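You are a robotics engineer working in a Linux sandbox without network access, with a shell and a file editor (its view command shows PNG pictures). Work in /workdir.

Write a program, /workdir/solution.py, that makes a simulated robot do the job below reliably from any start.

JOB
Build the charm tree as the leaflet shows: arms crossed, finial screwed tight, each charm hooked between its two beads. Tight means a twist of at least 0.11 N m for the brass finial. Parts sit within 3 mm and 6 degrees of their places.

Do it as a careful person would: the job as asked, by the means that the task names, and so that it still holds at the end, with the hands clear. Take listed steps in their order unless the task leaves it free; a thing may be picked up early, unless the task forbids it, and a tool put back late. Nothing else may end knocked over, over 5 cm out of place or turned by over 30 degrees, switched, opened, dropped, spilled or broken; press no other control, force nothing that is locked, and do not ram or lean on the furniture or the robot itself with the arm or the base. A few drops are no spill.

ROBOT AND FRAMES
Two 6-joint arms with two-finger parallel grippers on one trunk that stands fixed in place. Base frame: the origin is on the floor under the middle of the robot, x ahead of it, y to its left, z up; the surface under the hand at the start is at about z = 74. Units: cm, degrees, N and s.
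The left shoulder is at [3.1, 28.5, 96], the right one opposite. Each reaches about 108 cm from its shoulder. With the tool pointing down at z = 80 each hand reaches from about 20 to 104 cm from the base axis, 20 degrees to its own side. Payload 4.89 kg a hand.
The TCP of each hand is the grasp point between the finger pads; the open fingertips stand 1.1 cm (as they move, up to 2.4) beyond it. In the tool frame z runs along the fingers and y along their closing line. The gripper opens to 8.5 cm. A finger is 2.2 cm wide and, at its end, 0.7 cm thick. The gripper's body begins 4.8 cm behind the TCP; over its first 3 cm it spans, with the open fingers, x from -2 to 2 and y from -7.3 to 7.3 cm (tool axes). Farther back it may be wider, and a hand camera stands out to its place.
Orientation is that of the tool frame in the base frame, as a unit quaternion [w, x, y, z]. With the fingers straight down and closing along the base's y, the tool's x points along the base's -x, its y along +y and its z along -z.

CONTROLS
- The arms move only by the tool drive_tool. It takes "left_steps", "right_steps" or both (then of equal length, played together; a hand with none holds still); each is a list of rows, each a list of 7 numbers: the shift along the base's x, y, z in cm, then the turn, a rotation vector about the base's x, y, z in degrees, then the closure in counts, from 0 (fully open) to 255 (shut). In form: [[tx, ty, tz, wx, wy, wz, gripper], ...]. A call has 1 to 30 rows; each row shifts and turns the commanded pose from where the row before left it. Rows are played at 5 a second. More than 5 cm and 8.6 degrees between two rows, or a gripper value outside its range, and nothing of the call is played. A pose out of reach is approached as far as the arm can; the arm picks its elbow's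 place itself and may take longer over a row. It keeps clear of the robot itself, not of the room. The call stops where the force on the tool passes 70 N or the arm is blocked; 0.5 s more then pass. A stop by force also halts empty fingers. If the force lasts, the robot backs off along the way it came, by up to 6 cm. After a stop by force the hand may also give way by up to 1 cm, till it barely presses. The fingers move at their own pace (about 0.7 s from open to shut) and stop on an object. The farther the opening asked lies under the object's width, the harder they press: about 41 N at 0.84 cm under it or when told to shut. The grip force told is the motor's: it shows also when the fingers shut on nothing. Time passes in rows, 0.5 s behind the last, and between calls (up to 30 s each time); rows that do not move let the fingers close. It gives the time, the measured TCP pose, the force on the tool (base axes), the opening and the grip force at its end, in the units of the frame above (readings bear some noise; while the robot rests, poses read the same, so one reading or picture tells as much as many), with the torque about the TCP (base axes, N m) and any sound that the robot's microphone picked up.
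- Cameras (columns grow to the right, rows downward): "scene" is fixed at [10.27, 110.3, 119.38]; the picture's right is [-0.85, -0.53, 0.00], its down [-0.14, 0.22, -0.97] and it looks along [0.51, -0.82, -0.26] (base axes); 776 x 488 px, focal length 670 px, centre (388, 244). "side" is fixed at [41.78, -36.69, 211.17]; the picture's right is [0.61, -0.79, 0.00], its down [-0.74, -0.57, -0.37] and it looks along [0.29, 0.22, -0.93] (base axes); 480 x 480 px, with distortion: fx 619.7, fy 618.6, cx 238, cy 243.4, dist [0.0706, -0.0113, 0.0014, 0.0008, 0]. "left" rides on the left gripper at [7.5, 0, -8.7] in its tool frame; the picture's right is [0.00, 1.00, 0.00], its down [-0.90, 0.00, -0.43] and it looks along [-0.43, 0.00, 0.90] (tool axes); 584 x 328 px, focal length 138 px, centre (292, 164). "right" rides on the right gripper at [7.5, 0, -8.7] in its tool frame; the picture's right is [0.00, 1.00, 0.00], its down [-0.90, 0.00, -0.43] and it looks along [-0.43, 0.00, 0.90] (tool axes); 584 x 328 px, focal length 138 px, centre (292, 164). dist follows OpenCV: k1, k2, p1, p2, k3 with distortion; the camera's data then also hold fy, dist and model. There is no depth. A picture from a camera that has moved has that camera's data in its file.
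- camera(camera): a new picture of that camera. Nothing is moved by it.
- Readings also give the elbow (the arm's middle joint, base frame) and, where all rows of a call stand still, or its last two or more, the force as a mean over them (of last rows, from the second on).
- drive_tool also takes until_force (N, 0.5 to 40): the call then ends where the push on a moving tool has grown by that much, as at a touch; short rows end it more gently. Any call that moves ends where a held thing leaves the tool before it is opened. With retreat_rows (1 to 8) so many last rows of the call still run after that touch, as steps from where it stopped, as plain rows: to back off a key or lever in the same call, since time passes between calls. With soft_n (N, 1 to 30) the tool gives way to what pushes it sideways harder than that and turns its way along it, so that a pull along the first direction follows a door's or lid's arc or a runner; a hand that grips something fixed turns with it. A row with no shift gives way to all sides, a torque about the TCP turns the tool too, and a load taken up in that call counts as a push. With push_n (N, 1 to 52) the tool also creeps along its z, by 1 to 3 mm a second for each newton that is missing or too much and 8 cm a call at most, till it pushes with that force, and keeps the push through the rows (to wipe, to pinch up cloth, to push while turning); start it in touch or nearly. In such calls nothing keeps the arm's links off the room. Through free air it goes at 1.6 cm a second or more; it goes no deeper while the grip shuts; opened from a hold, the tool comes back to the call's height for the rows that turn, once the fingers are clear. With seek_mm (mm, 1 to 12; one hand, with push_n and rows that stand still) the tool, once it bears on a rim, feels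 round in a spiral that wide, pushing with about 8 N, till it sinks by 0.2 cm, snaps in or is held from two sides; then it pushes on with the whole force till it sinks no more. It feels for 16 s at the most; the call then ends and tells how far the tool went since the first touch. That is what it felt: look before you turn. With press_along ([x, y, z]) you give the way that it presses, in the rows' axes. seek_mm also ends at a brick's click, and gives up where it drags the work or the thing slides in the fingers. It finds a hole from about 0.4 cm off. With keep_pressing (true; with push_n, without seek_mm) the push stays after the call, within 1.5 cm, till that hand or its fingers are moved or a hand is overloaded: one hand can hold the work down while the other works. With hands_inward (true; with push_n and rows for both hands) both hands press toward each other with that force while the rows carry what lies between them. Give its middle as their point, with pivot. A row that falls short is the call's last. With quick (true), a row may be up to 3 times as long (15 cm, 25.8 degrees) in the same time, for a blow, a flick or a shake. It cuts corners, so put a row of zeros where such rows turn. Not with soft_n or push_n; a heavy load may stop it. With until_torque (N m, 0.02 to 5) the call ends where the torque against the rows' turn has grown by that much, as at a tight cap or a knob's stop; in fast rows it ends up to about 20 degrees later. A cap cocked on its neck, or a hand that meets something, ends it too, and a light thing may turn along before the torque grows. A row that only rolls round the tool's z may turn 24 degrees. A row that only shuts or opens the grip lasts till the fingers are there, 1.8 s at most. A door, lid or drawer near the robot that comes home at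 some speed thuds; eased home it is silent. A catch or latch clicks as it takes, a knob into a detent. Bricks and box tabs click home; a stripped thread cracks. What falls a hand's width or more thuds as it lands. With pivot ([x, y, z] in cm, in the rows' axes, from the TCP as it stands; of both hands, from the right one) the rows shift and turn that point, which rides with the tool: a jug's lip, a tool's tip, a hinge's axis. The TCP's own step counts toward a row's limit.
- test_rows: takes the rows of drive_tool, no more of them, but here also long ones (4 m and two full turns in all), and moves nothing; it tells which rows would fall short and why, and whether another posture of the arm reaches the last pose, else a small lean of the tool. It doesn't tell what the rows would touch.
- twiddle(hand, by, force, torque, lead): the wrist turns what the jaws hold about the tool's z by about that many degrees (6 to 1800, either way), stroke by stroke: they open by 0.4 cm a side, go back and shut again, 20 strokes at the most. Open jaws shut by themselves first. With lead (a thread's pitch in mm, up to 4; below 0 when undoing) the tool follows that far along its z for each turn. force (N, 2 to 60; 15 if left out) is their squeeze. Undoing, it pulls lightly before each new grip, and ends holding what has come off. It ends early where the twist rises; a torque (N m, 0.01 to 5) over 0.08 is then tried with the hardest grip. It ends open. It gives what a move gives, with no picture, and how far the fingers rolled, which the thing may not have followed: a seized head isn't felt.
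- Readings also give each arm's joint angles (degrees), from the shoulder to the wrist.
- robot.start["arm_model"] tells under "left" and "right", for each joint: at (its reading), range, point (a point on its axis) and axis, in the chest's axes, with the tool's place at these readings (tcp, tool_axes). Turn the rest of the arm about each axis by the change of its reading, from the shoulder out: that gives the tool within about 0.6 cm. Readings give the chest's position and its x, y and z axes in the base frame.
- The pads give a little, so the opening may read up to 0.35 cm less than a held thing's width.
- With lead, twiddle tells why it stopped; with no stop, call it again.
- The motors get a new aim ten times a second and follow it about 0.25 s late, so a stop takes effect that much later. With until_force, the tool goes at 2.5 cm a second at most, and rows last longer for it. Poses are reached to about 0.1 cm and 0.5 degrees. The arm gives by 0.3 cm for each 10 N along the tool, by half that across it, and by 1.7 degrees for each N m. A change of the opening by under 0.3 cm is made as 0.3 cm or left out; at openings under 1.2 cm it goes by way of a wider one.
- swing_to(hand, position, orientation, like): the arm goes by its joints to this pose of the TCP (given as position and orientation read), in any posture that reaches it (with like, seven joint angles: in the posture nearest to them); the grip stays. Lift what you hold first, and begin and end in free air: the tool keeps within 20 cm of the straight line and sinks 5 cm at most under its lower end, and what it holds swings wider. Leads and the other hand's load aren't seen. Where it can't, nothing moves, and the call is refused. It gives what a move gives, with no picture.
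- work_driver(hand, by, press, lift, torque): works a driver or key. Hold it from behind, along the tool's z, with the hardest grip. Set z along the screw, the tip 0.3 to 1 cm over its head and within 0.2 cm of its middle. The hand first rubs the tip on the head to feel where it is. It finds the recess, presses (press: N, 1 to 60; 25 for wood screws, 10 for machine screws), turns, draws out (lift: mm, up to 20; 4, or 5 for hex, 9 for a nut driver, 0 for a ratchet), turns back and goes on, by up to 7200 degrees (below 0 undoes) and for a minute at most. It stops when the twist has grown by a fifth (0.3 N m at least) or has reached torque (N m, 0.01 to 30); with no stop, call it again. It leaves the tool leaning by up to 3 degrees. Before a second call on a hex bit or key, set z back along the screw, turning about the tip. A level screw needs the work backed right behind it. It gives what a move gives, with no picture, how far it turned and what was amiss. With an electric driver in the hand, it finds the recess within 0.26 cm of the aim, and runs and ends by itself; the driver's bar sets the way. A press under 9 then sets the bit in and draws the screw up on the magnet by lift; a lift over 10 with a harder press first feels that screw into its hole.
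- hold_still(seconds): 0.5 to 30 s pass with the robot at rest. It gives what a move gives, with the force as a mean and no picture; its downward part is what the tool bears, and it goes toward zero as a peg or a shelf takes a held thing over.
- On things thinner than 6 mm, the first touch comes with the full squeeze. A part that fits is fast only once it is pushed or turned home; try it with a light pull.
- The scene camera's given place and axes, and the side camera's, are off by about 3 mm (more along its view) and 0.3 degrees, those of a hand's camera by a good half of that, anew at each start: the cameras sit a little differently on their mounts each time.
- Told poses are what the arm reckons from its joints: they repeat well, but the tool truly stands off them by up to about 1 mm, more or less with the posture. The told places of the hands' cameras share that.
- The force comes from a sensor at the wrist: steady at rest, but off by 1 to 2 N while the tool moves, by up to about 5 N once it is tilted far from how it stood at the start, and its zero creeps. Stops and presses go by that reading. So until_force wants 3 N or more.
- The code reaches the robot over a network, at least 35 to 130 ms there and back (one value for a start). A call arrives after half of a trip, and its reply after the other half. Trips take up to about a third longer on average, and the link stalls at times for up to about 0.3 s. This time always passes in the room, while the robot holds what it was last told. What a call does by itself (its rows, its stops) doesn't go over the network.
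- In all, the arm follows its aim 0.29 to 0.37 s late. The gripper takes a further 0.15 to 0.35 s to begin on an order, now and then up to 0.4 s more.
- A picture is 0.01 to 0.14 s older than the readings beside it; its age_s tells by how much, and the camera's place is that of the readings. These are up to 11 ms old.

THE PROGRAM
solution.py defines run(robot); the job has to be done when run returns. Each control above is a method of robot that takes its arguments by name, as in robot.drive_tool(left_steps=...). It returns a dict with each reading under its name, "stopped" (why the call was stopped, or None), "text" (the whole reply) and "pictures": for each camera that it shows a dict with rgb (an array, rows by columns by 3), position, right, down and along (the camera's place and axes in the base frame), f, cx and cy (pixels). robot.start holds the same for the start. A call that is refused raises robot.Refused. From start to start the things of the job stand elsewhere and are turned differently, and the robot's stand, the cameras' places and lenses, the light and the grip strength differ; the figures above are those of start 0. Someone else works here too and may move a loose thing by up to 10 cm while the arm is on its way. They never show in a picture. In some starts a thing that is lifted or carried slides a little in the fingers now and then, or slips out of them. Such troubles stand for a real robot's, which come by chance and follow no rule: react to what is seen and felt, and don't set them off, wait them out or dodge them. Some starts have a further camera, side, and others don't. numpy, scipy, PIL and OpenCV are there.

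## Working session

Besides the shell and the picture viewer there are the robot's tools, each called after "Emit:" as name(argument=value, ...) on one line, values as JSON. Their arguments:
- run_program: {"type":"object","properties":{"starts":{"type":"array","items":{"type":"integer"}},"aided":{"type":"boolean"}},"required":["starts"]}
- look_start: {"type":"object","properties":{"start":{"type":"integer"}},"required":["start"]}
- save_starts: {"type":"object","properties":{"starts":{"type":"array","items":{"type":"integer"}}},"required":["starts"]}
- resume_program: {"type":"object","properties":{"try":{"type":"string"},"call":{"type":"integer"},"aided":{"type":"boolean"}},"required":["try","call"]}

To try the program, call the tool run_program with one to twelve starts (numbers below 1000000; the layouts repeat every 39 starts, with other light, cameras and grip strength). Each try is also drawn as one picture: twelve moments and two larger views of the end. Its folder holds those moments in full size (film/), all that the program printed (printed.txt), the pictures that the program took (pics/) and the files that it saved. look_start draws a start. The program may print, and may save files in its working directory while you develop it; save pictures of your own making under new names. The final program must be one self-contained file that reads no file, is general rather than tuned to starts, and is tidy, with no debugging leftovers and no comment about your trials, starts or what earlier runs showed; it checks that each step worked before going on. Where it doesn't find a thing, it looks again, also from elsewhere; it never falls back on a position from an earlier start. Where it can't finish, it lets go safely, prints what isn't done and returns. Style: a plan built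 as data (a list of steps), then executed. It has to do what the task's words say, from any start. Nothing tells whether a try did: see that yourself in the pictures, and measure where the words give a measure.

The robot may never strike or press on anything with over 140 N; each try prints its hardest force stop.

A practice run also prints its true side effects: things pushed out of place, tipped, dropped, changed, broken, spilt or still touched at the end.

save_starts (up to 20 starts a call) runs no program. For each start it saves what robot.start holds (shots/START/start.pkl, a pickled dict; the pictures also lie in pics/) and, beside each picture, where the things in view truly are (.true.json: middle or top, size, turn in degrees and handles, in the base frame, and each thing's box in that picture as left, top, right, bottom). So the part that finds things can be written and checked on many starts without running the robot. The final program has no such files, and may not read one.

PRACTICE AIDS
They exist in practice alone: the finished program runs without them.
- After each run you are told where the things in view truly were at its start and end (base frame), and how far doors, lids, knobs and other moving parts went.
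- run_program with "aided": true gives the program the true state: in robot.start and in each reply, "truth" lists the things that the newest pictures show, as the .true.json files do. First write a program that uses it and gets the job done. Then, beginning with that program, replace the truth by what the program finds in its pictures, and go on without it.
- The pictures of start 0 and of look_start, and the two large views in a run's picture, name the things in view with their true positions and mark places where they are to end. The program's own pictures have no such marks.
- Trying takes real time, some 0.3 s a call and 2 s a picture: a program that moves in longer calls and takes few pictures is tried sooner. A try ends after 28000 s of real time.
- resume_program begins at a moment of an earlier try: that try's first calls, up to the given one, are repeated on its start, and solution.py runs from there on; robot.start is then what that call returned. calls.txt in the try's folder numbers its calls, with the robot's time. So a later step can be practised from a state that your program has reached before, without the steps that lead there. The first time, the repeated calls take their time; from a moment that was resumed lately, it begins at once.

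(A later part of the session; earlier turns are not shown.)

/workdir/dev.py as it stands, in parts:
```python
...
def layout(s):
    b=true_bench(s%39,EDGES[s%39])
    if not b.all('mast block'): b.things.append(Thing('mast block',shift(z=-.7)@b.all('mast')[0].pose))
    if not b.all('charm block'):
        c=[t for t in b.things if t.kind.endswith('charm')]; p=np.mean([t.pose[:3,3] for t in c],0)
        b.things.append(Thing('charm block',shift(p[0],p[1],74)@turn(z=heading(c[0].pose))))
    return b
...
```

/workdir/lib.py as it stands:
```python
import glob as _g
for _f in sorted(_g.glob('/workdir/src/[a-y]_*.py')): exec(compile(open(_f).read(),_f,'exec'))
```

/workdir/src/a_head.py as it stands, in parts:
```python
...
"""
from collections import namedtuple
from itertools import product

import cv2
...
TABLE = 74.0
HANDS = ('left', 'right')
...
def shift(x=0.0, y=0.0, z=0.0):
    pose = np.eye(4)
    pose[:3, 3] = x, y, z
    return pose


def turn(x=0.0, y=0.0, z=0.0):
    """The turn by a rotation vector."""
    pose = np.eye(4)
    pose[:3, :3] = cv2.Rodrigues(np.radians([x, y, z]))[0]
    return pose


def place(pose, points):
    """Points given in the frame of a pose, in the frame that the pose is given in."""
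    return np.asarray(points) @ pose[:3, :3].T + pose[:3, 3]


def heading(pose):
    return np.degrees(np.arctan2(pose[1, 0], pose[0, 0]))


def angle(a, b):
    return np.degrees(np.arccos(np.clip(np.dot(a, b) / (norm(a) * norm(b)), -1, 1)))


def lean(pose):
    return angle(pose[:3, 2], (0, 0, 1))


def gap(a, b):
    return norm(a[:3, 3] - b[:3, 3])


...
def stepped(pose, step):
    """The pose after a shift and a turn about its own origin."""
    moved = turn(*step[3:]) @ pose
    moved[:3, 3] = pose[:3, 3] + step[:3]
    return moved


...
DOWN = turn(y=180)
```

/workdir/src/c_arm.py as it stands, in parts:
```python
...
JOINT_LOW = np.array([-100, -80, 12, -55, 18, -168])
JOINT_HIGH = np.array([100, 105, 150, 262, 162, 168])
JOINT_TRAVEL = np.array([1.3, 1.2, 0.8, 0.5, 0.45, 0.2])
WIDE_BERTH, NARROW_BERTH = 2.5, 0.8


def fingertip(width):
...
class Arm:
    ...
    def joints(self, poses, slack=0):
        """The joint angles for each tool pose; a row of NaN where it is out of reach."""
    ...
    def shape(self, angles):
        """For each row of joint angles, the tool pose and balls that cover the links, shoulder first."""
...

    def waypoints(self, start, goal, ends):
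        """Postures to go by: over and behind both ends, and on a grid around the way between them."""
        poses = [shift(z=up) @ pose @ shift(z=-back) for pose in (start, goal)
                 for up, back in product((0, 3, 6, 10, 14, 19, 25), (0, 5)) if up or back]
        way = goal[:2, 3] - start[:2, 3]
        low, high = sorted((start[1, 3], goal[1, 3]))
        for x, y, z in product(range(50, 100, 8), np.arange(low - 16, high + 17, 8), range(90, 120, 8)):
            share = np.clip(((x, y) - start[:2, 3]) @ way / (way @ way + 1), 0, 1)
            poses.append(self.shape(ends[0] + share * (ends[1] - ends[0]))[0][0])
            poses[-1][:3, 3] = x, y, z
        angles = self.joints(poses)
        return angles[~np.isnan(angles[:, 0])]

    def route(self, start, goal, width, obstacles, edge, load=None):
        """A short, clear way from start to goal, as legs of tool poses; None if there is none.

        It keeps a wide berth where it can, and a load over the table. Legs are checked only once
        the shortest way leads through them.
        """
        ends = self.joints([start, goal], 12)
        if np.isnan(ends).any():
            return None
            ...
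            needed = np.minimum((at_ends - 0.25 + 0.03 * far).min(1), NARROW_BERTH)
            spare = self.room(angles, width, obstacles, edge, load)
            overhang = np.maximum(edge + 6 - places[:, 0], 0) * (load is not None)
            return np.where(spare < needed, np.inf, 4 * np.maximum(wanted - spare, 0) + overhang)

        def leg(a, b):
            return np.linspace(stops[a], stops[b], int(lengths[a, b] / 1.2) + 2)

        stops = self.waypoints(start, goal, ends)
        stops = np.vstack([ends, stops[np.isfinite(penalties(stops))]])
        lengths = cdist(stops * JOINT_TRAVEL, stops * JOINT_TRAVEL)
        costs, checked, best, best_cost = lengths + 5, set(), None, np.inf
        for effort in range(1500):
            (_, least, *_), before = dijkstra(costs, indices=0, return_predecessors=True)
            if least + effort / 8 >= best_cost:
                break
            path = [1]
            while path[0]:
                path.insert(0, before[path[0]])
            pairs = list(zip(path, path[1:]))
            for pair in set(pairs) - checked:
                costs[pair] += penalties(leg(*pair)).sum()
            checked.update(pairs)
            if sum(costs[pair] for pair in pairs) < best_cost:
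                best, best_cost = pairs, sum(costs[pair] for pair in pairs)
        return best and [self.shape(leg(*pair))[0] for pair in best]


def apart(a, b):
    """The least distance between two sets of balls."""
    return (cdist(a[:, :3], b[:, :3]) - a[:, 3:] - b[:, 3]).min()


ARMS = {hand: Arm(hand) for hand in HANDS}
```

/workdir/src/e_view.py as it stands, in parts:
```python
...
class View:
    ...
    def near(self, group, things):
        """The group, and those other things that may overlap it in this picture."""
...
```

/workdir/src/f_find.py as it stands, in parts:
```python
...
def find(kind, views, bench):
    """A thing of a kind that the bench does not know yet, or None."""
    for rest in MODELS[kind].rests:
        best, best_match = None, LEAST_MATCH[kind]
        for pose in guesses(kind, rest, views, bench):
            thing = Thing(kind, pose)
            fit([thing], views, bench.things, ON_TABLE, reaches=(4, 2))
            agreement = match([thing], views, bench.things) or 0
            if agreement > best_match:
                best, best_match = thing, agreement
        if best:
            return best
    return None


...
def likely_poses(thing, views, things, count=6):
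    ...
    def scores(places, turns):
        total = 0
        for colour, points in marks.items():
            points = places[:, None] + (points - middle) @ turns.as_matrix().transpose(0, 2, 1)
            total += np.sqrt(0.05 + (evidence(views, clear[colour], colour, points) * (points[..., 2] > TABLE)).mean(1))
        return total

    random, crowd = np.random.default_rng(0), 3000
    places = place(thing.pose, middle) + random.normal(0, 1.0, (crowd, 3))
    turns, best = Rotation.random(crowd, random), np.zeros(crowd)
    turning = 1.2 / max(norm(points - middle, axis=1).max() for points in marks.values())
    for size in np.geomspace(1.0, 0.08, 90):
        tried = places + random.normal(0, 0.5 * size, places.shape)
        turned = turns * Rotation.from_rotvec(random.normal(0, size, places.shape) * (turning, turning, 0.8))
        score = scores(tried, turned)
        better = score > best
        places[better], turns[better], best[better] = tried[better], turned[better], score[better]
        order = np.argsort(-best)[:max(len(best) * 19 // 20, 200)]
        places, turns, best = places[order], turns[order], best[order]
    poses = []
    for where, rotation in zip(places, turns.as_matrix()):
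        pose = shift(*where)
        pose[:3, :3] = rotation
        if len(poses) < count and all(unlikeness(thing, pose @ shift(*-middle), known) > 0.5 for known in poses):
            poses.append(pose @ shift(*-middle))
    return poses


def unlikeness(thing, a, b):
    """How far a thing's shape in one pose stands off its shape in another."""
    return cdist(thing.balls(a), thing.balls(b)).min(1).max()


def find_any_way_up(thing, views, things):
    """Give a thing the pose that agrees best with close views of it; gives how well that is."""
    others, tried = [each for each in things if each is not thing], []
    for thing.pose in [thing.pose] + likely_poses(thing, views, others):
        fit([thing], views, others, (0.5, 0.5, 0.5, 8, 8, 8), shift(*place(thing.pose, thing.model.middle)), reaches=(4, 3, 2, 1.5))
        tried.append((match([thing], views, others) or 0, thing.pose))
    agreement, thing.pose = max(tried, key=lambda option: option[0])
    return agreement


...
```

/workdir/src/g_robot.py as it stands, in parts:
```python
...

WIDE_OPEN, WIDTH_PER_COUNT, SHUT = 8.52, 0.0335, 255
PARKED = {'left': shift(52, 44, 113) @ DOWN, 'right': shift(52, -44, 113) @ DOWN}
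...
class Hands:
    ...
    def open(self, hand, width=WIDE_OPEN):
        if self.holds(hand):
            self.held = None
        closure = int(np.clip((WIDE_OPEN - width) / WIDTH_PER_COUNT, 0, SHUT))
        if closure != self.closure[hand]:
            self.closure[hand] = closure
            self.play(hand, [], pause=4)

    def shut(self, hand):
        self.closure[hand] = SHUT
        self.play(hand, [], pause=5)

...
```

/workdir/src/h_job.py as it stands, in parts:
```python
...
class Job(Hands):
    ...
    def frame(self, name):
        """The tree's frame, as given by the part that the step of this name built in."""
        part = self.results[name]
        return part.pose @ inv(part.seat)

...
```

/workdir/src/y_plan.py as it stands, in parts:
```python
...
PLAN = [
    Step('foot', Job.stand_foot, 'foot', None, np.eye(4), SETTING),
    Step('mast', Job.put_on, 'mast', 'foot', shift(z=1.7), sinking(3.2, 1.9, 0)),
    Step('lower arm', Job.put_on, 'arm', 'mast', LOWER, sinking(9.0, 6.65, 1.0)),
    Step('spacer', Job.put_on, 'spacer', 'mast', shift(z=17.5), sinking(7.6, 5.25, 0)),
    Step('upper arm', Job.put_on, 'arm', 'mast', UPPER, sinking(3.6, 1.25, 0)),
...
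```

View /workdir/v/a.png

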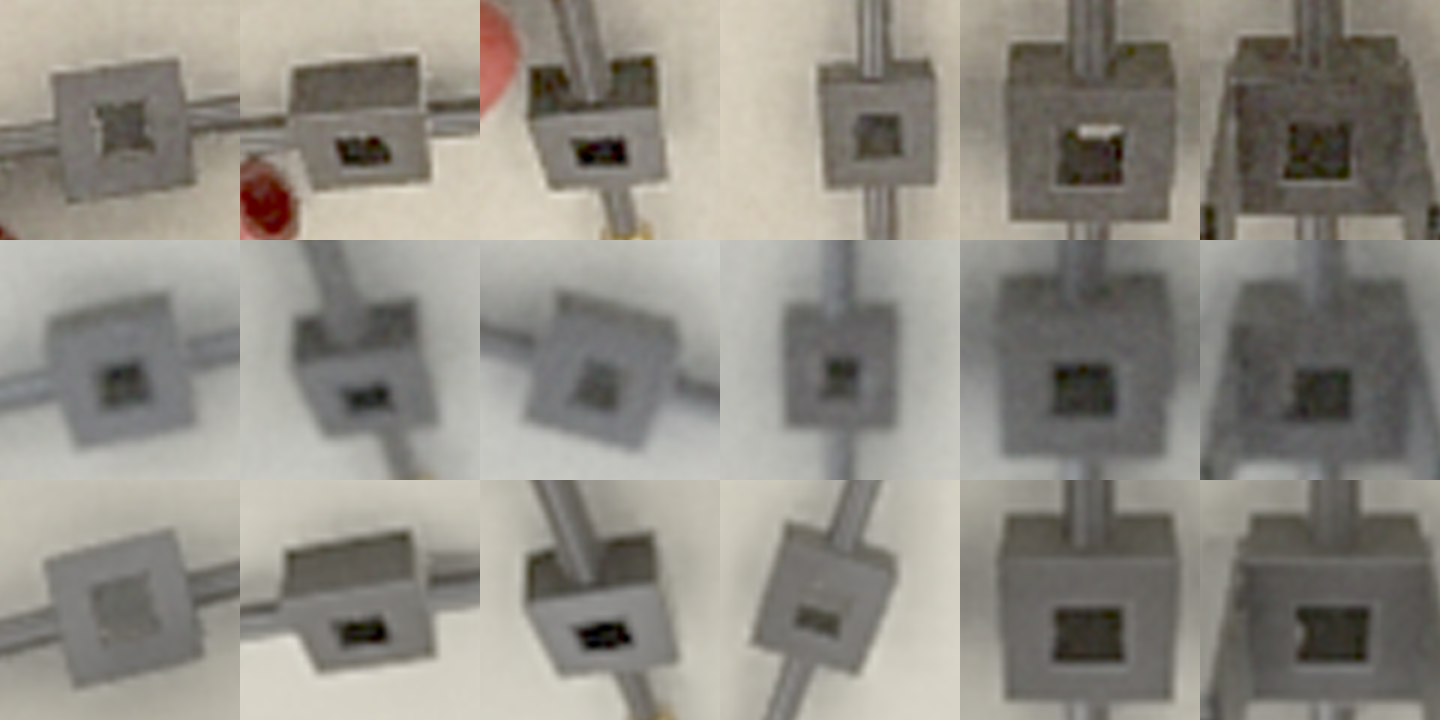

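```bash
cd /workdir; cp -r src keep/src_013; cat > src/b_parts.py <<'E'


# ---------------------------------------------------------------------------------------------------
# The parts. Each has its z upward when it stands; its origin is at the middle of its underside,
# a charm's at the middle of its hook's loop, which opens toward x.
# ---------------------------------------------------------------------------------------------------

Solid = namedtuple('Solid', 'colour points flat')
Rest = namedtuple('Rest', 'pose yaws')
Grip = namedtuple('Grip', 'pose width cost askew', defaults=(0, 0))

FINGERTIP = 2.35
GAPS = (5.6, 11.2)
SQUARE, AROUND = range(0, 360, 90), range(0, 360, 15)


@dataclass
class Model:
    solids: list            # its looks, as convex solids; flat ones are drawn under all others
    balls: np.ndarray       # the room that it takes
    marks: list             # (colour, point) pairs by which it is first spotted
    rests: list             # the ways it may be found on the table, the usual one first
    turns: tuple = (0,)     # the turns about its z that leave it the same
    grips: list = ()        # the grips with which it can be built in
    rescues: list = ()      # further grips, only for setting it right after a fall
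    stands: list = ()       # the poses over the table in which it may be let go, the best first
    flip: np.ndarray = None  # the turn end over end that leaves it the same, if there is one

    @property
    def middle(self):
        return np.mean([point for _, point in self.marks], axis=0)


def box(colour, x, y, z, flat=False):
    """A box of half sizes, or of ranges, along each axis."""
    ranges = [(-size, size) if np.isscalar(size) else size for size in (x, y, z)]
    return Solid(colour, np.array(list(product(*ranges)), float), flat)


def lathe(colour, profile, pose=np.eye(4), flat=False, sides=16):
    """A convex solid turned about z from (radius, height) pairs."""
    around = np.arange(sides) * 2 * np.pi / sides
    rings = [np.c_[r * np.cos(around), r * np.sin(around), np.full(sides, z)] for r, z in profile]
    return Solid(colour, place(pose, np.vstack(rings)), flat)


def band(colour, path, thickness, width):
    """A strip bent along a path of (x, z) points, as a list of solids."""
    solids = []
    for a, b in zip(np.array(path[:-1]), np.array(path[1:])):
        side = np.array([a[1] - b[1], b[0] - a[0]]) * thickness / 2 / norm(b - a)
        corners = [(x, y * width / 2, z) for x, z in (a + side, a - side, b + side, b - side) for y in (-1, 1)]
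        solids.append(Solid(colour, np.array(corners), False))
    return solids


def chain(start, end, radius, spacing=None):
    """Balls (x, y, z, radius) in a row, which stand for a shape when room is checked."""
    count = int(np.ceil(norm(np.subtract(end, start)) / (spacing or 1.2 * radius))) + 1
    return np.c_[np.linspace(start, end, count), np.full(count, radius)]


def ring(reach, height, radius, count):
    around = (np.arange(count) + 0.5) * 2 * np.pi / count
    return np.c_[reach * np.cos(around), reach * np.sin(around), np.full(count, height), np.full(count, radius)]


def slab(x, y, height):
    r = height / 2
    return np.vstack([chain((u, r - y, r), (u, y - r, r), r, 2.2) for u in np.linspace(r - x, x - r, int(x) - 1)])


def grips_at(height, width, yaws, tilts, inset, ideal=0, cost=0):
    """Grips on a part's axis, tilted about the closing line; a tilt over 0 brings the camera low.

    The middle of the fingertips lies inset beyond the point of the axis at the given height.
    """
    return [Grip(shift(z=height) @ turn(z=yaw) @ turn(y=-tilt) @ DOWN @ shift(z=inset - FINGERTIP), width,
                 cost + abs(abs(tilt) - ideal) / 30) for yaw, tilt in product(yaws, tilts)]


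def grips_to(low, width, yaws, tilts, inset=0.85, **liking):
    """Grips in which the pads reach down to the height low."""
    slopes = np.radians(np.abs(tilts))
    heights = low + inset * np.cos(slopes) + 1.1 * np.sin(slopes)
    return [grip for height, tilt in zip(heights, tilts) for grip in grips_at(height, width, yaws, [tilt], inset, **liking)]


def both_ways(*tilts):
    return [side * tilt for tilt in tilts for side in (1, -1)]


def lying(height, middle, yaws, tipped=90):
    """The rest of a part on its side, with the given point of its axis over the origin."""
    return Rest(shift(z=height) @ turn(y=tipped) @ shift(z=-middle), yaws)


def foot_model():
    solids = [lathe('dark', [(7.2, 0), (7.2, 1.0), (6.2, 1.6)], flat=True, sides=40),
              lathe('gold', [(5.95, 1.61)], flat=True, sides=40),
              lathe('dark', [(5.65, 1.62)], flat=True, sides=40),
              box('dark', 2, 2, (1.6, 3.6), flat=True)]
    balls = np.vstack([ring(6.4, 0.8, 0.85, 32), ring(4.2, 0.7, 0.95, 12), ring(1.4, 2.5, 1.15, 4)])
    marks = [('dark', (x, y, 1.0)) for x, y, _, _ in np.vstack([ring(6.5, 0, 0, 12), ring(3.5, 0, 0, 6)])]
    return Model(solids, balls, marks, [Rest(np.eye(4), (0,))], SQUARE,
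                 grips_to(2.0, 4.0, SQUARE, [0] + both_ways(20, 35)), stands=[np.eye(4)])


def mast_model():
    shaft, post = np.linspace(1.9, 14.4, 5), np.linspace(14.4, 21.05, 6)
    solids = [box('wood', 0.7, 0.7, (0, 1.8), flat=True), lathe('gold', [(0.3, 21.05), (0.3, 22.3)], sides=8)]
    solids += [box('red', 1, 1, ends) for ends in zip(shaft, shaft[1:])]
    solids += [box('wood', 0.5, 0.5, ends) for ends in zip(post, post[1:])]
    balls = np.vstack([chain((0, 0, 1.0), (0, 0, 13.3), 1.1), chain((0, 0, 14.8), (0, 0, 21.7), 0.6)])
    marks = [('red', (0, 0, z)) for z in np.linspace(2.5, 14, 8)] + [('wood', (0, 0, z)) for z in (16, 18, 20)]
    grips = [grip for low in (7.5, 9.5) for grip in grips_to(low, 2.0, SQUARE, (50, 60, 70, 80), 1.9, ideal=45)]
    grips += [grip._replace(askew=askew, cost=grip.cost + abs(askew) / 12) for askew in [0] + both_ways(10, 17)
              for grip in grips_to(9.0, 2.0, SQUARE, (55, 62, 70), ideal=60, cost=2)]
    for tilt, inset in ((90, 0.75), (75, 0.5), (60, 0.25)):
        grips += grips_at(9.5, 2.0, SQUARE, both_ways(tilt), inset, ideal=75, cost=4)
    rescues = [grip for height in (3.5, 7, 12.5) for grip in grips_at(height, 2.0, SQUARE, both_ways(90), 0.75, 90, 5)]
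    rescues += [grip for height in (3.5, 7, 12.5) for grip in grips_at(height, 2.0, SQUARE, both_ways(60, 120), 0.25, 90, 5)]
    flat = lying(1.0, 10, range(0, 360, 6))
    return Model(solids, balls, marks, [Rest(shift(z=0.7), (0,)), flat], SQUARE, grips, rescues,
                 [shift(z=height) @ flat.pose @ turn(z=yaw) for height in (0, 1.5) for yaw in SQUARE])


def arm_model():
    solids = [box('dark', 1.3, 1.3, (0, 1.4))]
    beads = [middle + side for middle in GAPS for side in (-0.9, 0.9)]
    for way in (-90, 90):
        axis = shift(z=0.7) @ turn(y=way)
        solids += [lathe('gold', [(0.45, b - 0.45), (0.65, b - 0.15), (0.65, b + 0.15), (0.45, b + 0.45)], axis)
                   for b in beads]
        solids += [lathe('dark', [(0.4, start), (0.4, end - 0.45)], axis)
                   for start, end in zip([1.3] + [b + 0.45 for b in beads], beads)]
    balls = np.vstack([chain((-12, 0, 0.7), (12, 0, 0.7), 0.62, 0.9), ring(0.9, 0.7, 0.7, 4)])
    marks = [('gold', (side * b, 0, 0.7)) for b in beads for side in (-1, 1)]
    marks += [('dark', (side * x, y, 0.7)) for side in (-1, 1)
              for x, y in ((0.8, 0.8), (0.8, -0.8), (2.2, 0), (3.4, 0), (8.4, 0))]
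    return Model(solids, balls, marks, [Rest(np.eye(4), range(0, 180, 3))], (0, 180),
                 grips_to(0.2, 2.6, (0, 180), [0] + both_ways(20, 35)),
                 grips_to(0.6, 2.6, (0, 180), [0] + both_ways(20, 35), cost=3), [np.eye(4)], shift(z=1.4) @ DOWN)


def spacer_model():
    solids = [lathe('red', [(1.0, 0), (1.2, 0.25), (1.2, 3.75), (1.0, 4.0)])]
    marks = [('red', (0, 0, z)) for z in (0.4, 1.4, 2.6, 3.4)]
    grips = grips_to(1.0, 2.4, AROUND, [0, -50, -60, -70] + both_ways(20, 35), 1.1)
    rescues = [grip for tilt, inset in ((30, 0.2), (45, 0.3), (60, 0.5), (75, 0.7), (90, 0.9))
               for grip in grips_at(2.4, 2.4, (0, 180), both_ways(tilt), inset, 60, 2)]
    return Model(solids, chain((0, 0, 1.1), (0, 0, 2.9), 1.2), marks,
                 [Rest(np.eye(4), (0,)), lying(1.2, 2, range(0, 180, 15))], AROUND, grips, rescues,
                 [np.eye(4)], shift(z=4) @ DOWN)


def finial_model():
    solids = [lathe('gold', [(1.1, 0), (1.42, 0.3), (1.48, 0.6), (1.49, 1.55), (1.2, 2.1), (0.52, 2.7)], sides=24),
              lathe('gold', [(0.52, 2.7), (0.05, 3.4)], sides=8)]
    balls = np.array([(0, 0, 1.2, 1.45), (0, 0, 2.8, 0.5)])
    marks = [('gold', (x, y, z)) for x, y, z, _ in ring(0.8, 0.8, 0, 4)] + [('gold', (0, 0, 2.3))]
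    grips = grips_to(0.25, 2.95, AROUND, [0, -50, -60, -70] + both_ways(20, 35))
    rescues = grips_at(1.3, 2.95, (0, 180), both_ways(50, 60, 70, 80, 90, 105, 128), 0.55, 70, 2)
    return Model(solids, balls, marks, [Rest(np.eye(4), (0,)), lying(1.1, 1.7, range(0, 360, 30), 128)], AROUND,
                 grips, rescues, [np.eye(4)] + [shift(z=0.4) @ turn(y=tilt) for tilt in both_ways(20)])


def charm_model(colour, pouch):
    loop = [(-0.87 * np.cos(a), 0.87 * np.sin(a)) for a in np.linspace(0, np.pi, 6)]
    solids = band('gold', [(0, -3.5), (0, -2.6), (-0.87, -1.15)] + loop + [(0.87, -0.3)], 0.2, 0.7)
    solids += [lathe('red', [(0.62, -10.0), (0.42, -7.5)], flat=True, sides=8)]
    if pouch:
        solids += [lathe(colour, [(0.8, -7.6), (1.6, -7.1), (2.0, -6.1), (1.75, -5.1), (0.7, -3.9)]),
                   lathe(colour, [(0.7, -3.9), (1.05, -3.2)])]
    else:
        up = np.linspace(-1.35, 1.35, 8)
        solids += [lathe(colour, zip(1.9 * np.cos(up), 1.9 * np.sin(up) - 5.5))]
    belly, girth = (-5.9, 4.0) if pouch else (-5.5, 3.8)
    balls = np.vstack([[(0, 0, 0, 0.95), (-0.4, 0, -1.7, 0.6), (0, 0, -3.2, 0.9), (0, 0, belly, girth / 2)],
                       chain((0, 0, -9.4), (0, 0, -8.2), 0.6)])
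    marks = [(colour, (x, y, z)) for x, y, z, _ in ring(1.1, -5.7, 0, 6)] + [(colour, (0, 0, -4.6))]
    rests = [Rest(shift(z=height), (0,)) for height in (10.4, 10.0, 13.0)] + [lying(1.9, belly, (0, 90))]
    return Model(solids, balls, marks, rests, (0,), grips_to(-0.9, 1.9, (90, 270), [0] + both_ways(10, 20, 30)),
                 grips_at(belly, girth, range(0, 360, 10), both_ways(45, 55, 65, 75), 0.9, 55, 2), [shift(z=10.0)])


def block_model(x, y, height):
    marks = [('wood', (u, v, height)) for u, v in product((0.6 - x, 0, x - 0.6), np.linspace(0.6 - y, y - 0.6, 5))]
    return Model([box('wood', x, y, (0, height), flat=True)], slab(x, y, height), marks,
                 [Rest(np.eye(4), range(0, 90 if x == y else 180, 4))])


CHARMS = {'yellow': True, 'red': False, 'green': True, 'blue': False}
MODELS = {'foot': foot_model(), 'mast': mast_model(), 'arm': arm_model(), 'spacer': spacer_model(),
          'finial': finial_model(), 'mast block': block_model(3.5, 3.5, 2.6), 'charm block': block_model(6.5, 13, 3.0),
          **{colour + ' charm': charm_model(colour, pouch) for colour, pouch in CHARMS.items()}}


class Thing:
    """A part or block that has been seen; seat is its pose on the tree once it is built in."""

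    def __init__(self, kind, pose, seat=None):
        self.kind, self.model, self.pose, self.seat = kind, MODELS[kind], pose, seat

    def balls(self, pose=None):
        balls = self.model.balls
        return np.c_[place(self.pose if pose is None else pose, balls[:, :3]), balls[:, 3]]

    def middle(self):
        return place(self.pose, self.model.middle)

    def unlikeness(self, a, b):
        """How far its shape in one pose stands off its shape in another."""
        return cdist(self.balls(a), self.balls(b)).min(1).max()

    def settle(self, within):
        """Of the poses in which it looks the same, take the one nearest to a rest; that very rest if it is near."""
        turns = range(360) if self.model.turns is AROUND else self.model.turns
        ends = [np.eye(4)] + [self.model.flip] * (self.model.flip is not None)
        options = []
        for end, yaw, rest in product(ends, turns, self.model.rests):
            pose = self.pose @ end @ turn(z=yaw)
            ground = pose @ inv(rest.pose)
            level = shift(*ground[:2, 3], TABLE) @ turn(z=heading(ground)) @ rest.pose
            options.append((lean(ground) + abs(ground[2, 3] - TABLE), pose, level))
        _, pose, level = min(options, key=lambda option: option[0])
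        self.pose = level if self.unlikeness(pose, level) < within else pose
E
python3 - <<'E'
s=open('src/a_head.py').read()
s=s.replace("from collections import namedtuple\nfrom itertools import product\n","import heapq\nfrom collections import Counter, namedtuple\nfrom contextlib import suppress\nfrom dataclasses import dataclass\nfrom itertools import islice, product\n")
open('src/a_head.py','w').write(s)

s=open('src/c_arm.py').read()
s=s.replace('''    def waypoints(self, start, goal, ends):
        """Postures to go by: over and behind both ends, and on a grid around the way between them."""
''','''    def waypoints(self, start, goal, ends, scattered):
        """Postures to go by: over and behind both ends, on a grid between them, and some scattered near them."""
''')
s=s.replace('''            poses[-1][:3, 3] = x, y, z
        angles''','''            poses[-1][:3, 3] = x, y, z
        steps = np.random.default_rng(0).normal(0, 1, (scattered, 6)) * (7, 7, 6, 10, 10, 15) + (0, 0, 2, 0, 0, 0)
        poses += [stepped(pose, step) for pose in (start, goal) for step in steps]
        angles''')
s=s.replace("def route(self, start, goal, width, obstacles, edge, load=None):","def route(self, start, goal, width, obstacles, edge, load=None, scattered=0):")
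s=s.replace("stops = self.waypoints(start, goal, ends)","stops = self.waypoints(start, goal, ends, scattered)")
s=s.replace('''        return best and [self.shape(leg(*pair))[0] for pair in best]
''','''        if best:
            return [self.shape(leg(*pair))[0] for pair in best]
        return None if scattered else self.route(start, goal, width, obstacles, edge, load, 200)
''')
open('src/c_arm.py','w').write(s)
E
cat > src/d_bench.py <<'E'


# ---------------------------------------------------------------------------------------------------
# The bench: what stands where, and the choice of grips and of the tree's site
# ---------------------------------------------------------------------------------------------------

Transfer = namedtuple('Transfer', 'cost hand thing grip goal')

OPEN_TO_TAKE, OPEN_TO_LEAVE = 2.0, 1.2
BACK_OFF, LIFT = 6.0, 3.2


def strain(hand, poses, width, obstacles, edge, load=None):
    """How awkward a short run of tool poses is: 0 when easy, infinite when it cannot be done."""
    angles = ARMS[hand].joints(poses)
    if np.isnan(angles).any() or abs(np.diff(angles, axis=0)).max(initial=0) > 45:
        return np.inf
    spare = ARMS[hand].room(angles, width, obstacles, edge, load).min()
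    if spare < 0:
        return np.inf
    margin = np.minimum(angles - JOINT_LOW, JOINT_HIGH - angles).min(0)
    return 1.5 * max(0, 1 - spare) + np.maximum(0, 1 - margin / 18).sum()


def gripping(thing, grip):
    """The tool's pose to take a thing; one taken askew turns square as the fingers shut."""
    return thing.pose @ turn(z=grip.askew) @ grip.pose


def way_in(pose):
    return [pose @ shift(z=-back) for back in (BACK_OFF, BACK_OFF / 2, 0)]


def sinking(*heights):
    """A way down onto a goal, as shifts in the base frame."""
    return [shift(z=height) for height in heights]


def on_way(goal, offset):
    """A goal shifted by an offset, whose z is upward and whose x and y go with the goal's heading."""
    level = turn(z=heading(goal))
    return shift(*place(level, offset[:3, 3])) @ goal


SETTING = sinking(1.5, 0.6, 0)


class Bench:
    """The things seen on the table, the x of its near edge and the y of its ends."""

    def __init__(self, things=(), edge=50.0, ends=(-90.0, 90.0)):
        self.things, self.edge, self.ends = list(things), edge, ends

    def all(self, kind):
        return [thing for thing in self.things if thing.kind == kind]

    def loose(self, kind):
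        return [thing for thing in self.all(kind) if thing.seat is None]

    def tree(self):
        return [thing for thing in self.things if thing.seat is not None]

    def balls(self, without=()):
        return np.vstack([thing.balls() for thing in self.things if thing not in without] + [(0, 0, 0, 0)])

    def taking(self, hand, thing, grip):
        """The strain of reaching for a thing and lifting it."""
        pose = gripping(thing, grip)
        return strain(hand, way_in(pose) + [shift(z=LIFT) @ pose], grip.width + OPEN_TO_TAKE, self.balls(), self.edge)

    def leaving(self, hand, thing, grip, goal, way):
        """The strain of bringing a thing along a way to a goal, letting go and backing off."""
        course = [on_way(goal, offset) for offset in way]
        poses, others = [pose @ grip.pose for pose in course], self.balls([thing])
        cost = strain(hand, poses[:-1], grip.width, others, self.edge)
        if cost < np.inf:
            cost = max(cost, strain(hand, way_in(poses[-1]), grip.width + OPEN_TO_LEAVE,
                                    np.vstack([others, thing.balls(course[-1])]), self.edge))
            loose = self.balls([thing] + self.tree())
            if min(apart(thing.balls(pose), loose) for pose in course) < 0.4:
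                return np.inf
        return cost

    def transfers(self, things, goals, way, rescue=False, held=None):
        """The ways to bring one of the things to one of the goals, given as (pose, cost); the easiest first.

        Each is judged by its joint travel first, and more closely only once it heads the queue.
        """
        queue, taking = [], {}
        for hand, thing in product([held.hand] if held else HANDS, things if goals else []):
            grips = [held.grip] if held else [*thing.model.grips, *(thing.model.rescues if rescue else [])]
            arrivals = np.array([on_way(goal, way[0]) for goal, _ in goals])
            for grip in grips:
                start = ARMS[hand].joints(gripping(thing, grip), 12 if held else 0)
                if not np.isnan(start).any():
                    ends = ARMS[hand].joints(arrivals @ grip.pose)
                    costs = (norm((ends - start) * JOINT_TRAVEL, axis=1) + 0.15 * abs(ends[:, 5])) / 100 + grip.cost
                    for k in np.flatnonzero(np.isfinite(costs)):
                        queue.append((costs[k] + goals[k][1], len(queue), bool(held), hand, thing, grip, goals[k][0]))
        heapq.heapify(queue)
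        while queue:
            cost, number, stage, *choice = heapq.heappop(queue)
            key = choice[0], choice[1], id(choice[2])
            if stage == 2:
                yield Transfer(cost, *choice)
                continue
            if stage == 0 and key not in taking:
                taking[key] = self.taking(*choice[:3])
            cost += self.leaving(*choice, way) if stage else taking[key]
            if cost < np.inf:
                heapq.heappush(queue, (cost, number, stage + 1, *choice))

    def free_spots(self, radius, without, liking, count, keep_off=np.zeros((0, 4))):
        """Up to count well-spread (cost, x, y) with room for a disc, the best liked first."""
        others = np.vstack([self.balls(without), keep_off])
        spots, chosen = [], []
        for x, y in product(np.arange(self.edge + radius + 2, self.edge + 33, 1.5), np.arange(-20, 42, 1.5)):
            room = (norm(others[:, :2] - (x, y), axis=1) - others[:, 3]).min() - radius
            if room > 1.0:
                spots.append((liking(x, y) + 2 * max(0, 1 - room / 5), x, y))
        for cost, x, y in sorted(spots):
            if len(chosen) < count and all(np.hypot(x - u, y - v) > 4 for _, u, v in chosen):
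                chosen.append((cost, x, y))
        return chosen

    def in_the_way(self, site):
        """The small loose parts that stand on a site for the tree, or too close to it."""
        return [thing for thing in self.loose('spacer') + self.loose('finial') if gap(thing.pose, site) < 10.5]

    def resting_places(self, thing, site, count=4):
        """Goals on the bare table for a part, away from the tree's site.

        As a last resort, one that has fallen is only moved to open ground, and stays the way up that it is.
        """
        stands = [(stand, 0.3 * rank) for rank, stand in enumerate(thing.model.stands)]
        if lean(thing.pose) > 30:
            attitude = shift(*-thing.middle()) @ thing.pose
            balls = thing.balls(attitude)
            stands.append((shift(z=(balls[:, 3] - balls[:, 2]).max()) @ attitude, 8))
        keep_off = np.array([(*site[:3, 3], 13.0)])
        others = np.vstack([self.balls([thing]), keep_off])
        spots = self.free_spots(4, [thing], lambda x, y: np.hypot(x - self.edge - 16, y - site[1, 3]) / 15, count, keep_off)
        goals = []
        for (cost, x, y), yaw, (stand, penalty) in product(spots, range(0, 360, 30), stands):
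            goal = shift(x, y, TABLE) @ turn(z=yaw) @ stand
            balls = thing.balls(goal)
            if apart(balls, others) > 1.5 and balls[:, 0].min() > self.edge + 2:
                goals.append((goal, cost + penalty))
        return goals

    def rehearse(self, steps, site, limit):
        """What all the steps would cost with the tree at a site; infinite from the limit on."""
        bench = Bench([Thing(thing.kind, thing.pose) for thing in self.things], self.edge, self.ends)
        moves = [([thing], bench.resting_places(thing, site), SETTING, None) for thing in bench.in_the_way(site)]
        total = 2.0 * len(moves)
        moves += [(step.kind, goals_for(step, site), step.way, step.seat) for step in steps if step.kind]
        for things, goals, way, seat in moves:
            best = next(bench.transfers(things if seat is None else bench.loose(things), goals, way), None)
            total += best.cost if best else 30
            if total >= limit:
                return np.inf
            if best:
                best.thing.pose, best.thing.seat = best.goal, seat
        return total

    def choose_site(self, steps):
        """Where, and how turned, the foot should stand so that every step is within easy reach."""
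        foot = self.all('foot')[0]

        def liking(x, y):
            here = shift(x, y, TABLE)
            return np.hypot(max(x - 66, 0), 0.7 * y) / 4 + 2 * len(self.in_the_way(here)) + gap(here, foot.pose) / 30

        best, best_cost = None, 150
        small = self.loose('spacer') + self.loose('finial')
        for rank, (_, x, y) in enumerate(self.free_spots(7.2, [foot] + small, liking, 14)):
            for yaw in (45, 135, 0, 90) if rank < 4 or best_cost > 45 else ():
                site = shift(x, y, TABLE) @ turn(z=yaw)
                crowding = 3 * max(0, 1 - apart(foot.balls(site), self.balls([foot] + self.in_the_way(site))) / 5)
                cost = crowding + self.rehearse(steps, site, best_cost - crowding)
                if cost < best_cost:
                    best, best_cost = site, cost
        return best

    def close_lookouts(self, thing, count=3):
        """Hands and poses from which to see a thing from close by and from sides well apart."""
        point, others = thing.middle(), self.balls([thing])
        obstacles = np.vstack([others, thing.balls() + (0, 0, 0, 1.5), (*point, 6.5 if 'charm' in thing.kind else 3.5)])
        options, chosen = [], []
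        for hand, yaw, tilt, back in product(HANDS, range(0, 360, 30), (-25, 0, 25, 50, 70), (6, 10, 15, 21)):
            pose = shift(*point) @ turn(z=yaw) @ turn(y=-tilt) @ DOWN @ shift(z=-back)
            sight = place(pose, CAMERA) - point
            sight /= norm(sight)
            cost = strain(hand, [pose], WIDE_OPEN, obstacles, self.edge) + back / 5
            if cost < np.inf:
                hidden = apart(chain(point + 3 * sight, point + 14 * sight, 0.8), others) < 0
                options.append((cost + 4 * hidden + 4 * max(0, 0.55 - sight[2]), hand, pose, sight))
        while options and len(chosen) < count:
            chosen.append(min(options, key=lambda option: option[0] + sum(
                0.5 * (option[1] != hand) + max(0, 55 - angle(option[3], sight)) / 8 for _, hand, _, sight in chosen)))
        return [(hand, pose) for _, hand, pose, _ in chosen]


def goals_for(step, site):
    """The poses, with their costs, in which a step's part may sit on a tree at a site."""
    if step.kind.endswith('charm'):
        return [(site @ step.seat, 0), (site @ step.seat @ turn(z=180), 0.7)]
    return [(site @ step.seat @ turn(z=yaw), 0) for yaw in MODELS[step.kind].turns]
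E
python3 - <<'E'
s=open('/workdir/src/c_arm.py').read()
s=s.replace("WIDE_BERTH, NARROW_BERTH = 2.5, 0.8\n","WIDE_BERTH, NARROW_BERTH = 2.5, 0.8\nWIDE_OPEN, CAMERA = 8.52, (7.5, 0, -8.7)\n")
open('/workdir/src/c_arm.py','w').write(s)
s=open('/workdir/src/g_robot.py').read()
s=s.replace("WIDE_OPEN, WIDTH_PER_COUNT, SHUT = 8.52, 0.0335, 255","WIDTH_PER_COUNT, SHUT = 0.0335, 255")
open('/workdir/src/g_robot.py','w').write(s)
s=open('/workdir/src/f_find.py').read()
a=s.index("def unlikeness"); b=s.index("def find_any_way_up")
s=s[:a]+s[b:]
s=s.replace("unlikeness(thing, pose @ shift(*-middle), known)","thing.unlikeness(pose @ shift(*-middle), known)").replace("place(thing.pose, middle) + random","thing.middle() + random").replace("shift(*place(thing.pose, thing.model.middle))","shift(*thing.middle())")
open('/workdir/src/f_find.py','w').write(s)
E
cat > t_site.py <<'E'
from dev import *
import time,sys
for s in map(int,sys.argv[1:]):
    b=layout(s); t=time.time(); site=b.choose_site(PLAN); t=time.time()-t
    if site is None: print(s,'NONE'); continue
    c=b.rehearse(PLAN,site,1e9)
    b.all('foot')[0].pose=site; b.all('foot')[0].seat=np.eye(4)
    tr=next(b.transfers(b.loose('mast'),goals_for(PLAN[1],site),PLAN[1].way),None)
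    print(s,'%.0fs'%t,np.round(site[:2,3],1),round(heading(site)),'cost %.1f'%c,'aside',len(b.in_the_way(site)),'mast',None if tr is None else ('%.1f'%tr.cost,tr.hand,'tilt %.0f'%(180-lean(tr.grip.pose)),np.round(tr.grip.pose[:3,3],1),tr.grip.askew),flush=True)
E
(OMP_NUM_THREADS=1 timeout 570 python3 t_site.py $(seq 0 19) > v/s1.txt 2>&1 &  OMP_NUM_THREADS=1 timeout 570 python3 t_site.py $(seq 20 38) > v/s2.txt 2>&1; wait); cat v/s1.txt v/s2.txt
```

```text
0 30s [71.2  2.5] 135 cost 24.2 aside 0 mast ('1.8', 'left', 'tilt 50', array([-0.3,  0. , 11.9]), 0)
1 23s [73.2 -8. ] 135 cost 25.2 aside 0 mast ('2.3', 'left', 'tilt 60', array([-0. , -0.4, 11.6]), 0)
2 45s [68.2 -2. ] 135 cost 22.5 aside 0 mast ('1.7', 'left', 'tilt 50', array([-0. , -0.3, 11.9]), 0)
3 33s [72.7 -0.5] 135 cost 24.2 aside 0 mast ('2.1', 'left', 'tilt 50', array([-0. , -0.3, 11.9]), 0)
4 34s [73.2 -3.5] 135 cost 25.9 aside 0 mast ('2.5', 'left', 'tilt 60', array([-0. , -0.4, 11.6]), 0)
5 42s [68.2 -0.5] 45 cost 23.9 aside 0 mast ('1.6', 'left', 'tilt 50', array([-0. , -0.3, 11.9]), 0)
6 28s [68.2  8.5] 0 cost 24.0 aside 0 mast ('2.0', 'left', 'tilt 50', array([-0. , -0.3, 11.9]), 0)
7 40s [68.2 11.5] 45 cost 23.6 aside 0 mast ('1.7', 'left', 'tilt 50', array([-0. , -0.3, 11.9]), 0)
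8 33s [68.2 10. ] 45 cost 24.1 aside 0 mast ('1.9', 'left', 'tilt 50', array([-0. , -0.3, 11.9]), 0)
9 26s [73.2  8.5] 90 cost 36.0 aside 1 mast None
10 23s [78.2 -2. ] 135 cost 28.2 aside 0 mast ('2.0', 'left', 'tilt 50', array([-0. , -0.3, 11.9]), 0)
11 44s [68.2 -5. ] 135 cost 23.2 aside 0 mast ('1.8', 'left', 'tilt 50', array([-0. , -0.3, 11.9]), 0)
12 31s [68.2  4. ] 0 cost 25.8 aside 0 mast ('1.9', 'left', 'tilt 50', array([-0. , -0.3, 11.9]), 0)
13 24s [73.2 -5. ] 135 cost 27.3 aside 0 mast ('2.0', 'left', 'tilt 50', array([-0. , -0.3, 11.9]), 0)
14 17s [73.2 16. ] 0 cost 25.1 aside 0 mast ('1.8', 'left', 'tilt 50', array([-0. , -0.3, 11.9]), 0)
15 28s [68.2 -0.5] 0 cost 22.8 aside 0 mast ('1.7', 'left', 'tilt 50', array([-0. , -0.3, 11.9]), 0)
20 44s [68.2 -5. ] 135 cost 22.3 aside 0 mast ('1.7', 'left', 'tilt 50', array([-0. , -0.3, 11.9]), 0)
21 16s [73.2  8.5] 0 cost 26.8 aside 0 mast ('1.8', 'left', 'tilt 50', array([-0. , -0.3, 11.9]), 0)
22 42s [68.2  1. ] 135 cost 22.5 aside 0 mast ('1.9', 'left', 'tilt 50', array([-0. , -0.3, 11.9]), 0)
23 33s [68.2 11.5] 45 cost 24.1 aside 0 mast ('1.9', 'left', 'tilt 50', array([-0. , -0.3, 11.9]), 0)
24 44s [73.2  8.5] 0 cost 29.1 aside 0 mast ('5.4', 'left', 'tilt 62', array([-0. , -1.3, 11.1]), -10)
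25 41s [68.2  4. ] 0 cost 22.8 aside 0 mast ('2.1', 'left', 'tilt 50', array([-0. , -0.3, 11.9]), 0)
26 44s [68.2 -9.5] 135 cost 23.6 aside 0 mast ('1.9', 'left', 'tilt 50', array([-0. , -0.3, 11.9]), 0)
27 38s [77.2  2.5] 45 cost 26.1 aside 0 mast ('1.8', 'left', 'tilt 50', array([-0. , -0.3, 11.9]), 0)
28 34s [73.2  4. ] 45 cost 28.6 aside 1 mast ('1.7', 'left', 'tilt 50', array([-0. , -0.3, 11.9]), 0)
29 27s [78.7  7. ] 0 cost 25.8 aside 0 mast ('1.8', 'left', 'tilt 50', array([-0. , -0.3, 11.9]), 0)
30 33s [68.2 -0.5] 0 cost 23.7 aside 0 mast ('1.8', 'left', 'tilt 50', array([-0. , -0.3, 11.9]), 0)
31 24s [73.2 -5. ] 135 cost 24.4 aside 0 mast ('1.9', 'left', 'tilt 50', array([-0. , -0.3, 11.9]), 0)
32 36s [68.2  5.5] 90 cost 23.2 aside 0 mast ('1.7', 'left', 'tilt 50', array([-0. , -0.3, 11.9]), 0)
33 30s [68.2  4. ] 0 cost 23.1 aside 0 mast ('2.0', 'left', 'tilt 50', array([-0. , -0.3, 11.9]), 0)
34 33s [68.2  8.5] 45 cost 23.4 aside 0 mast ('2.0', 'left', 'tilt 50', array([-0.3,  0. , 11.9]), 0)
```

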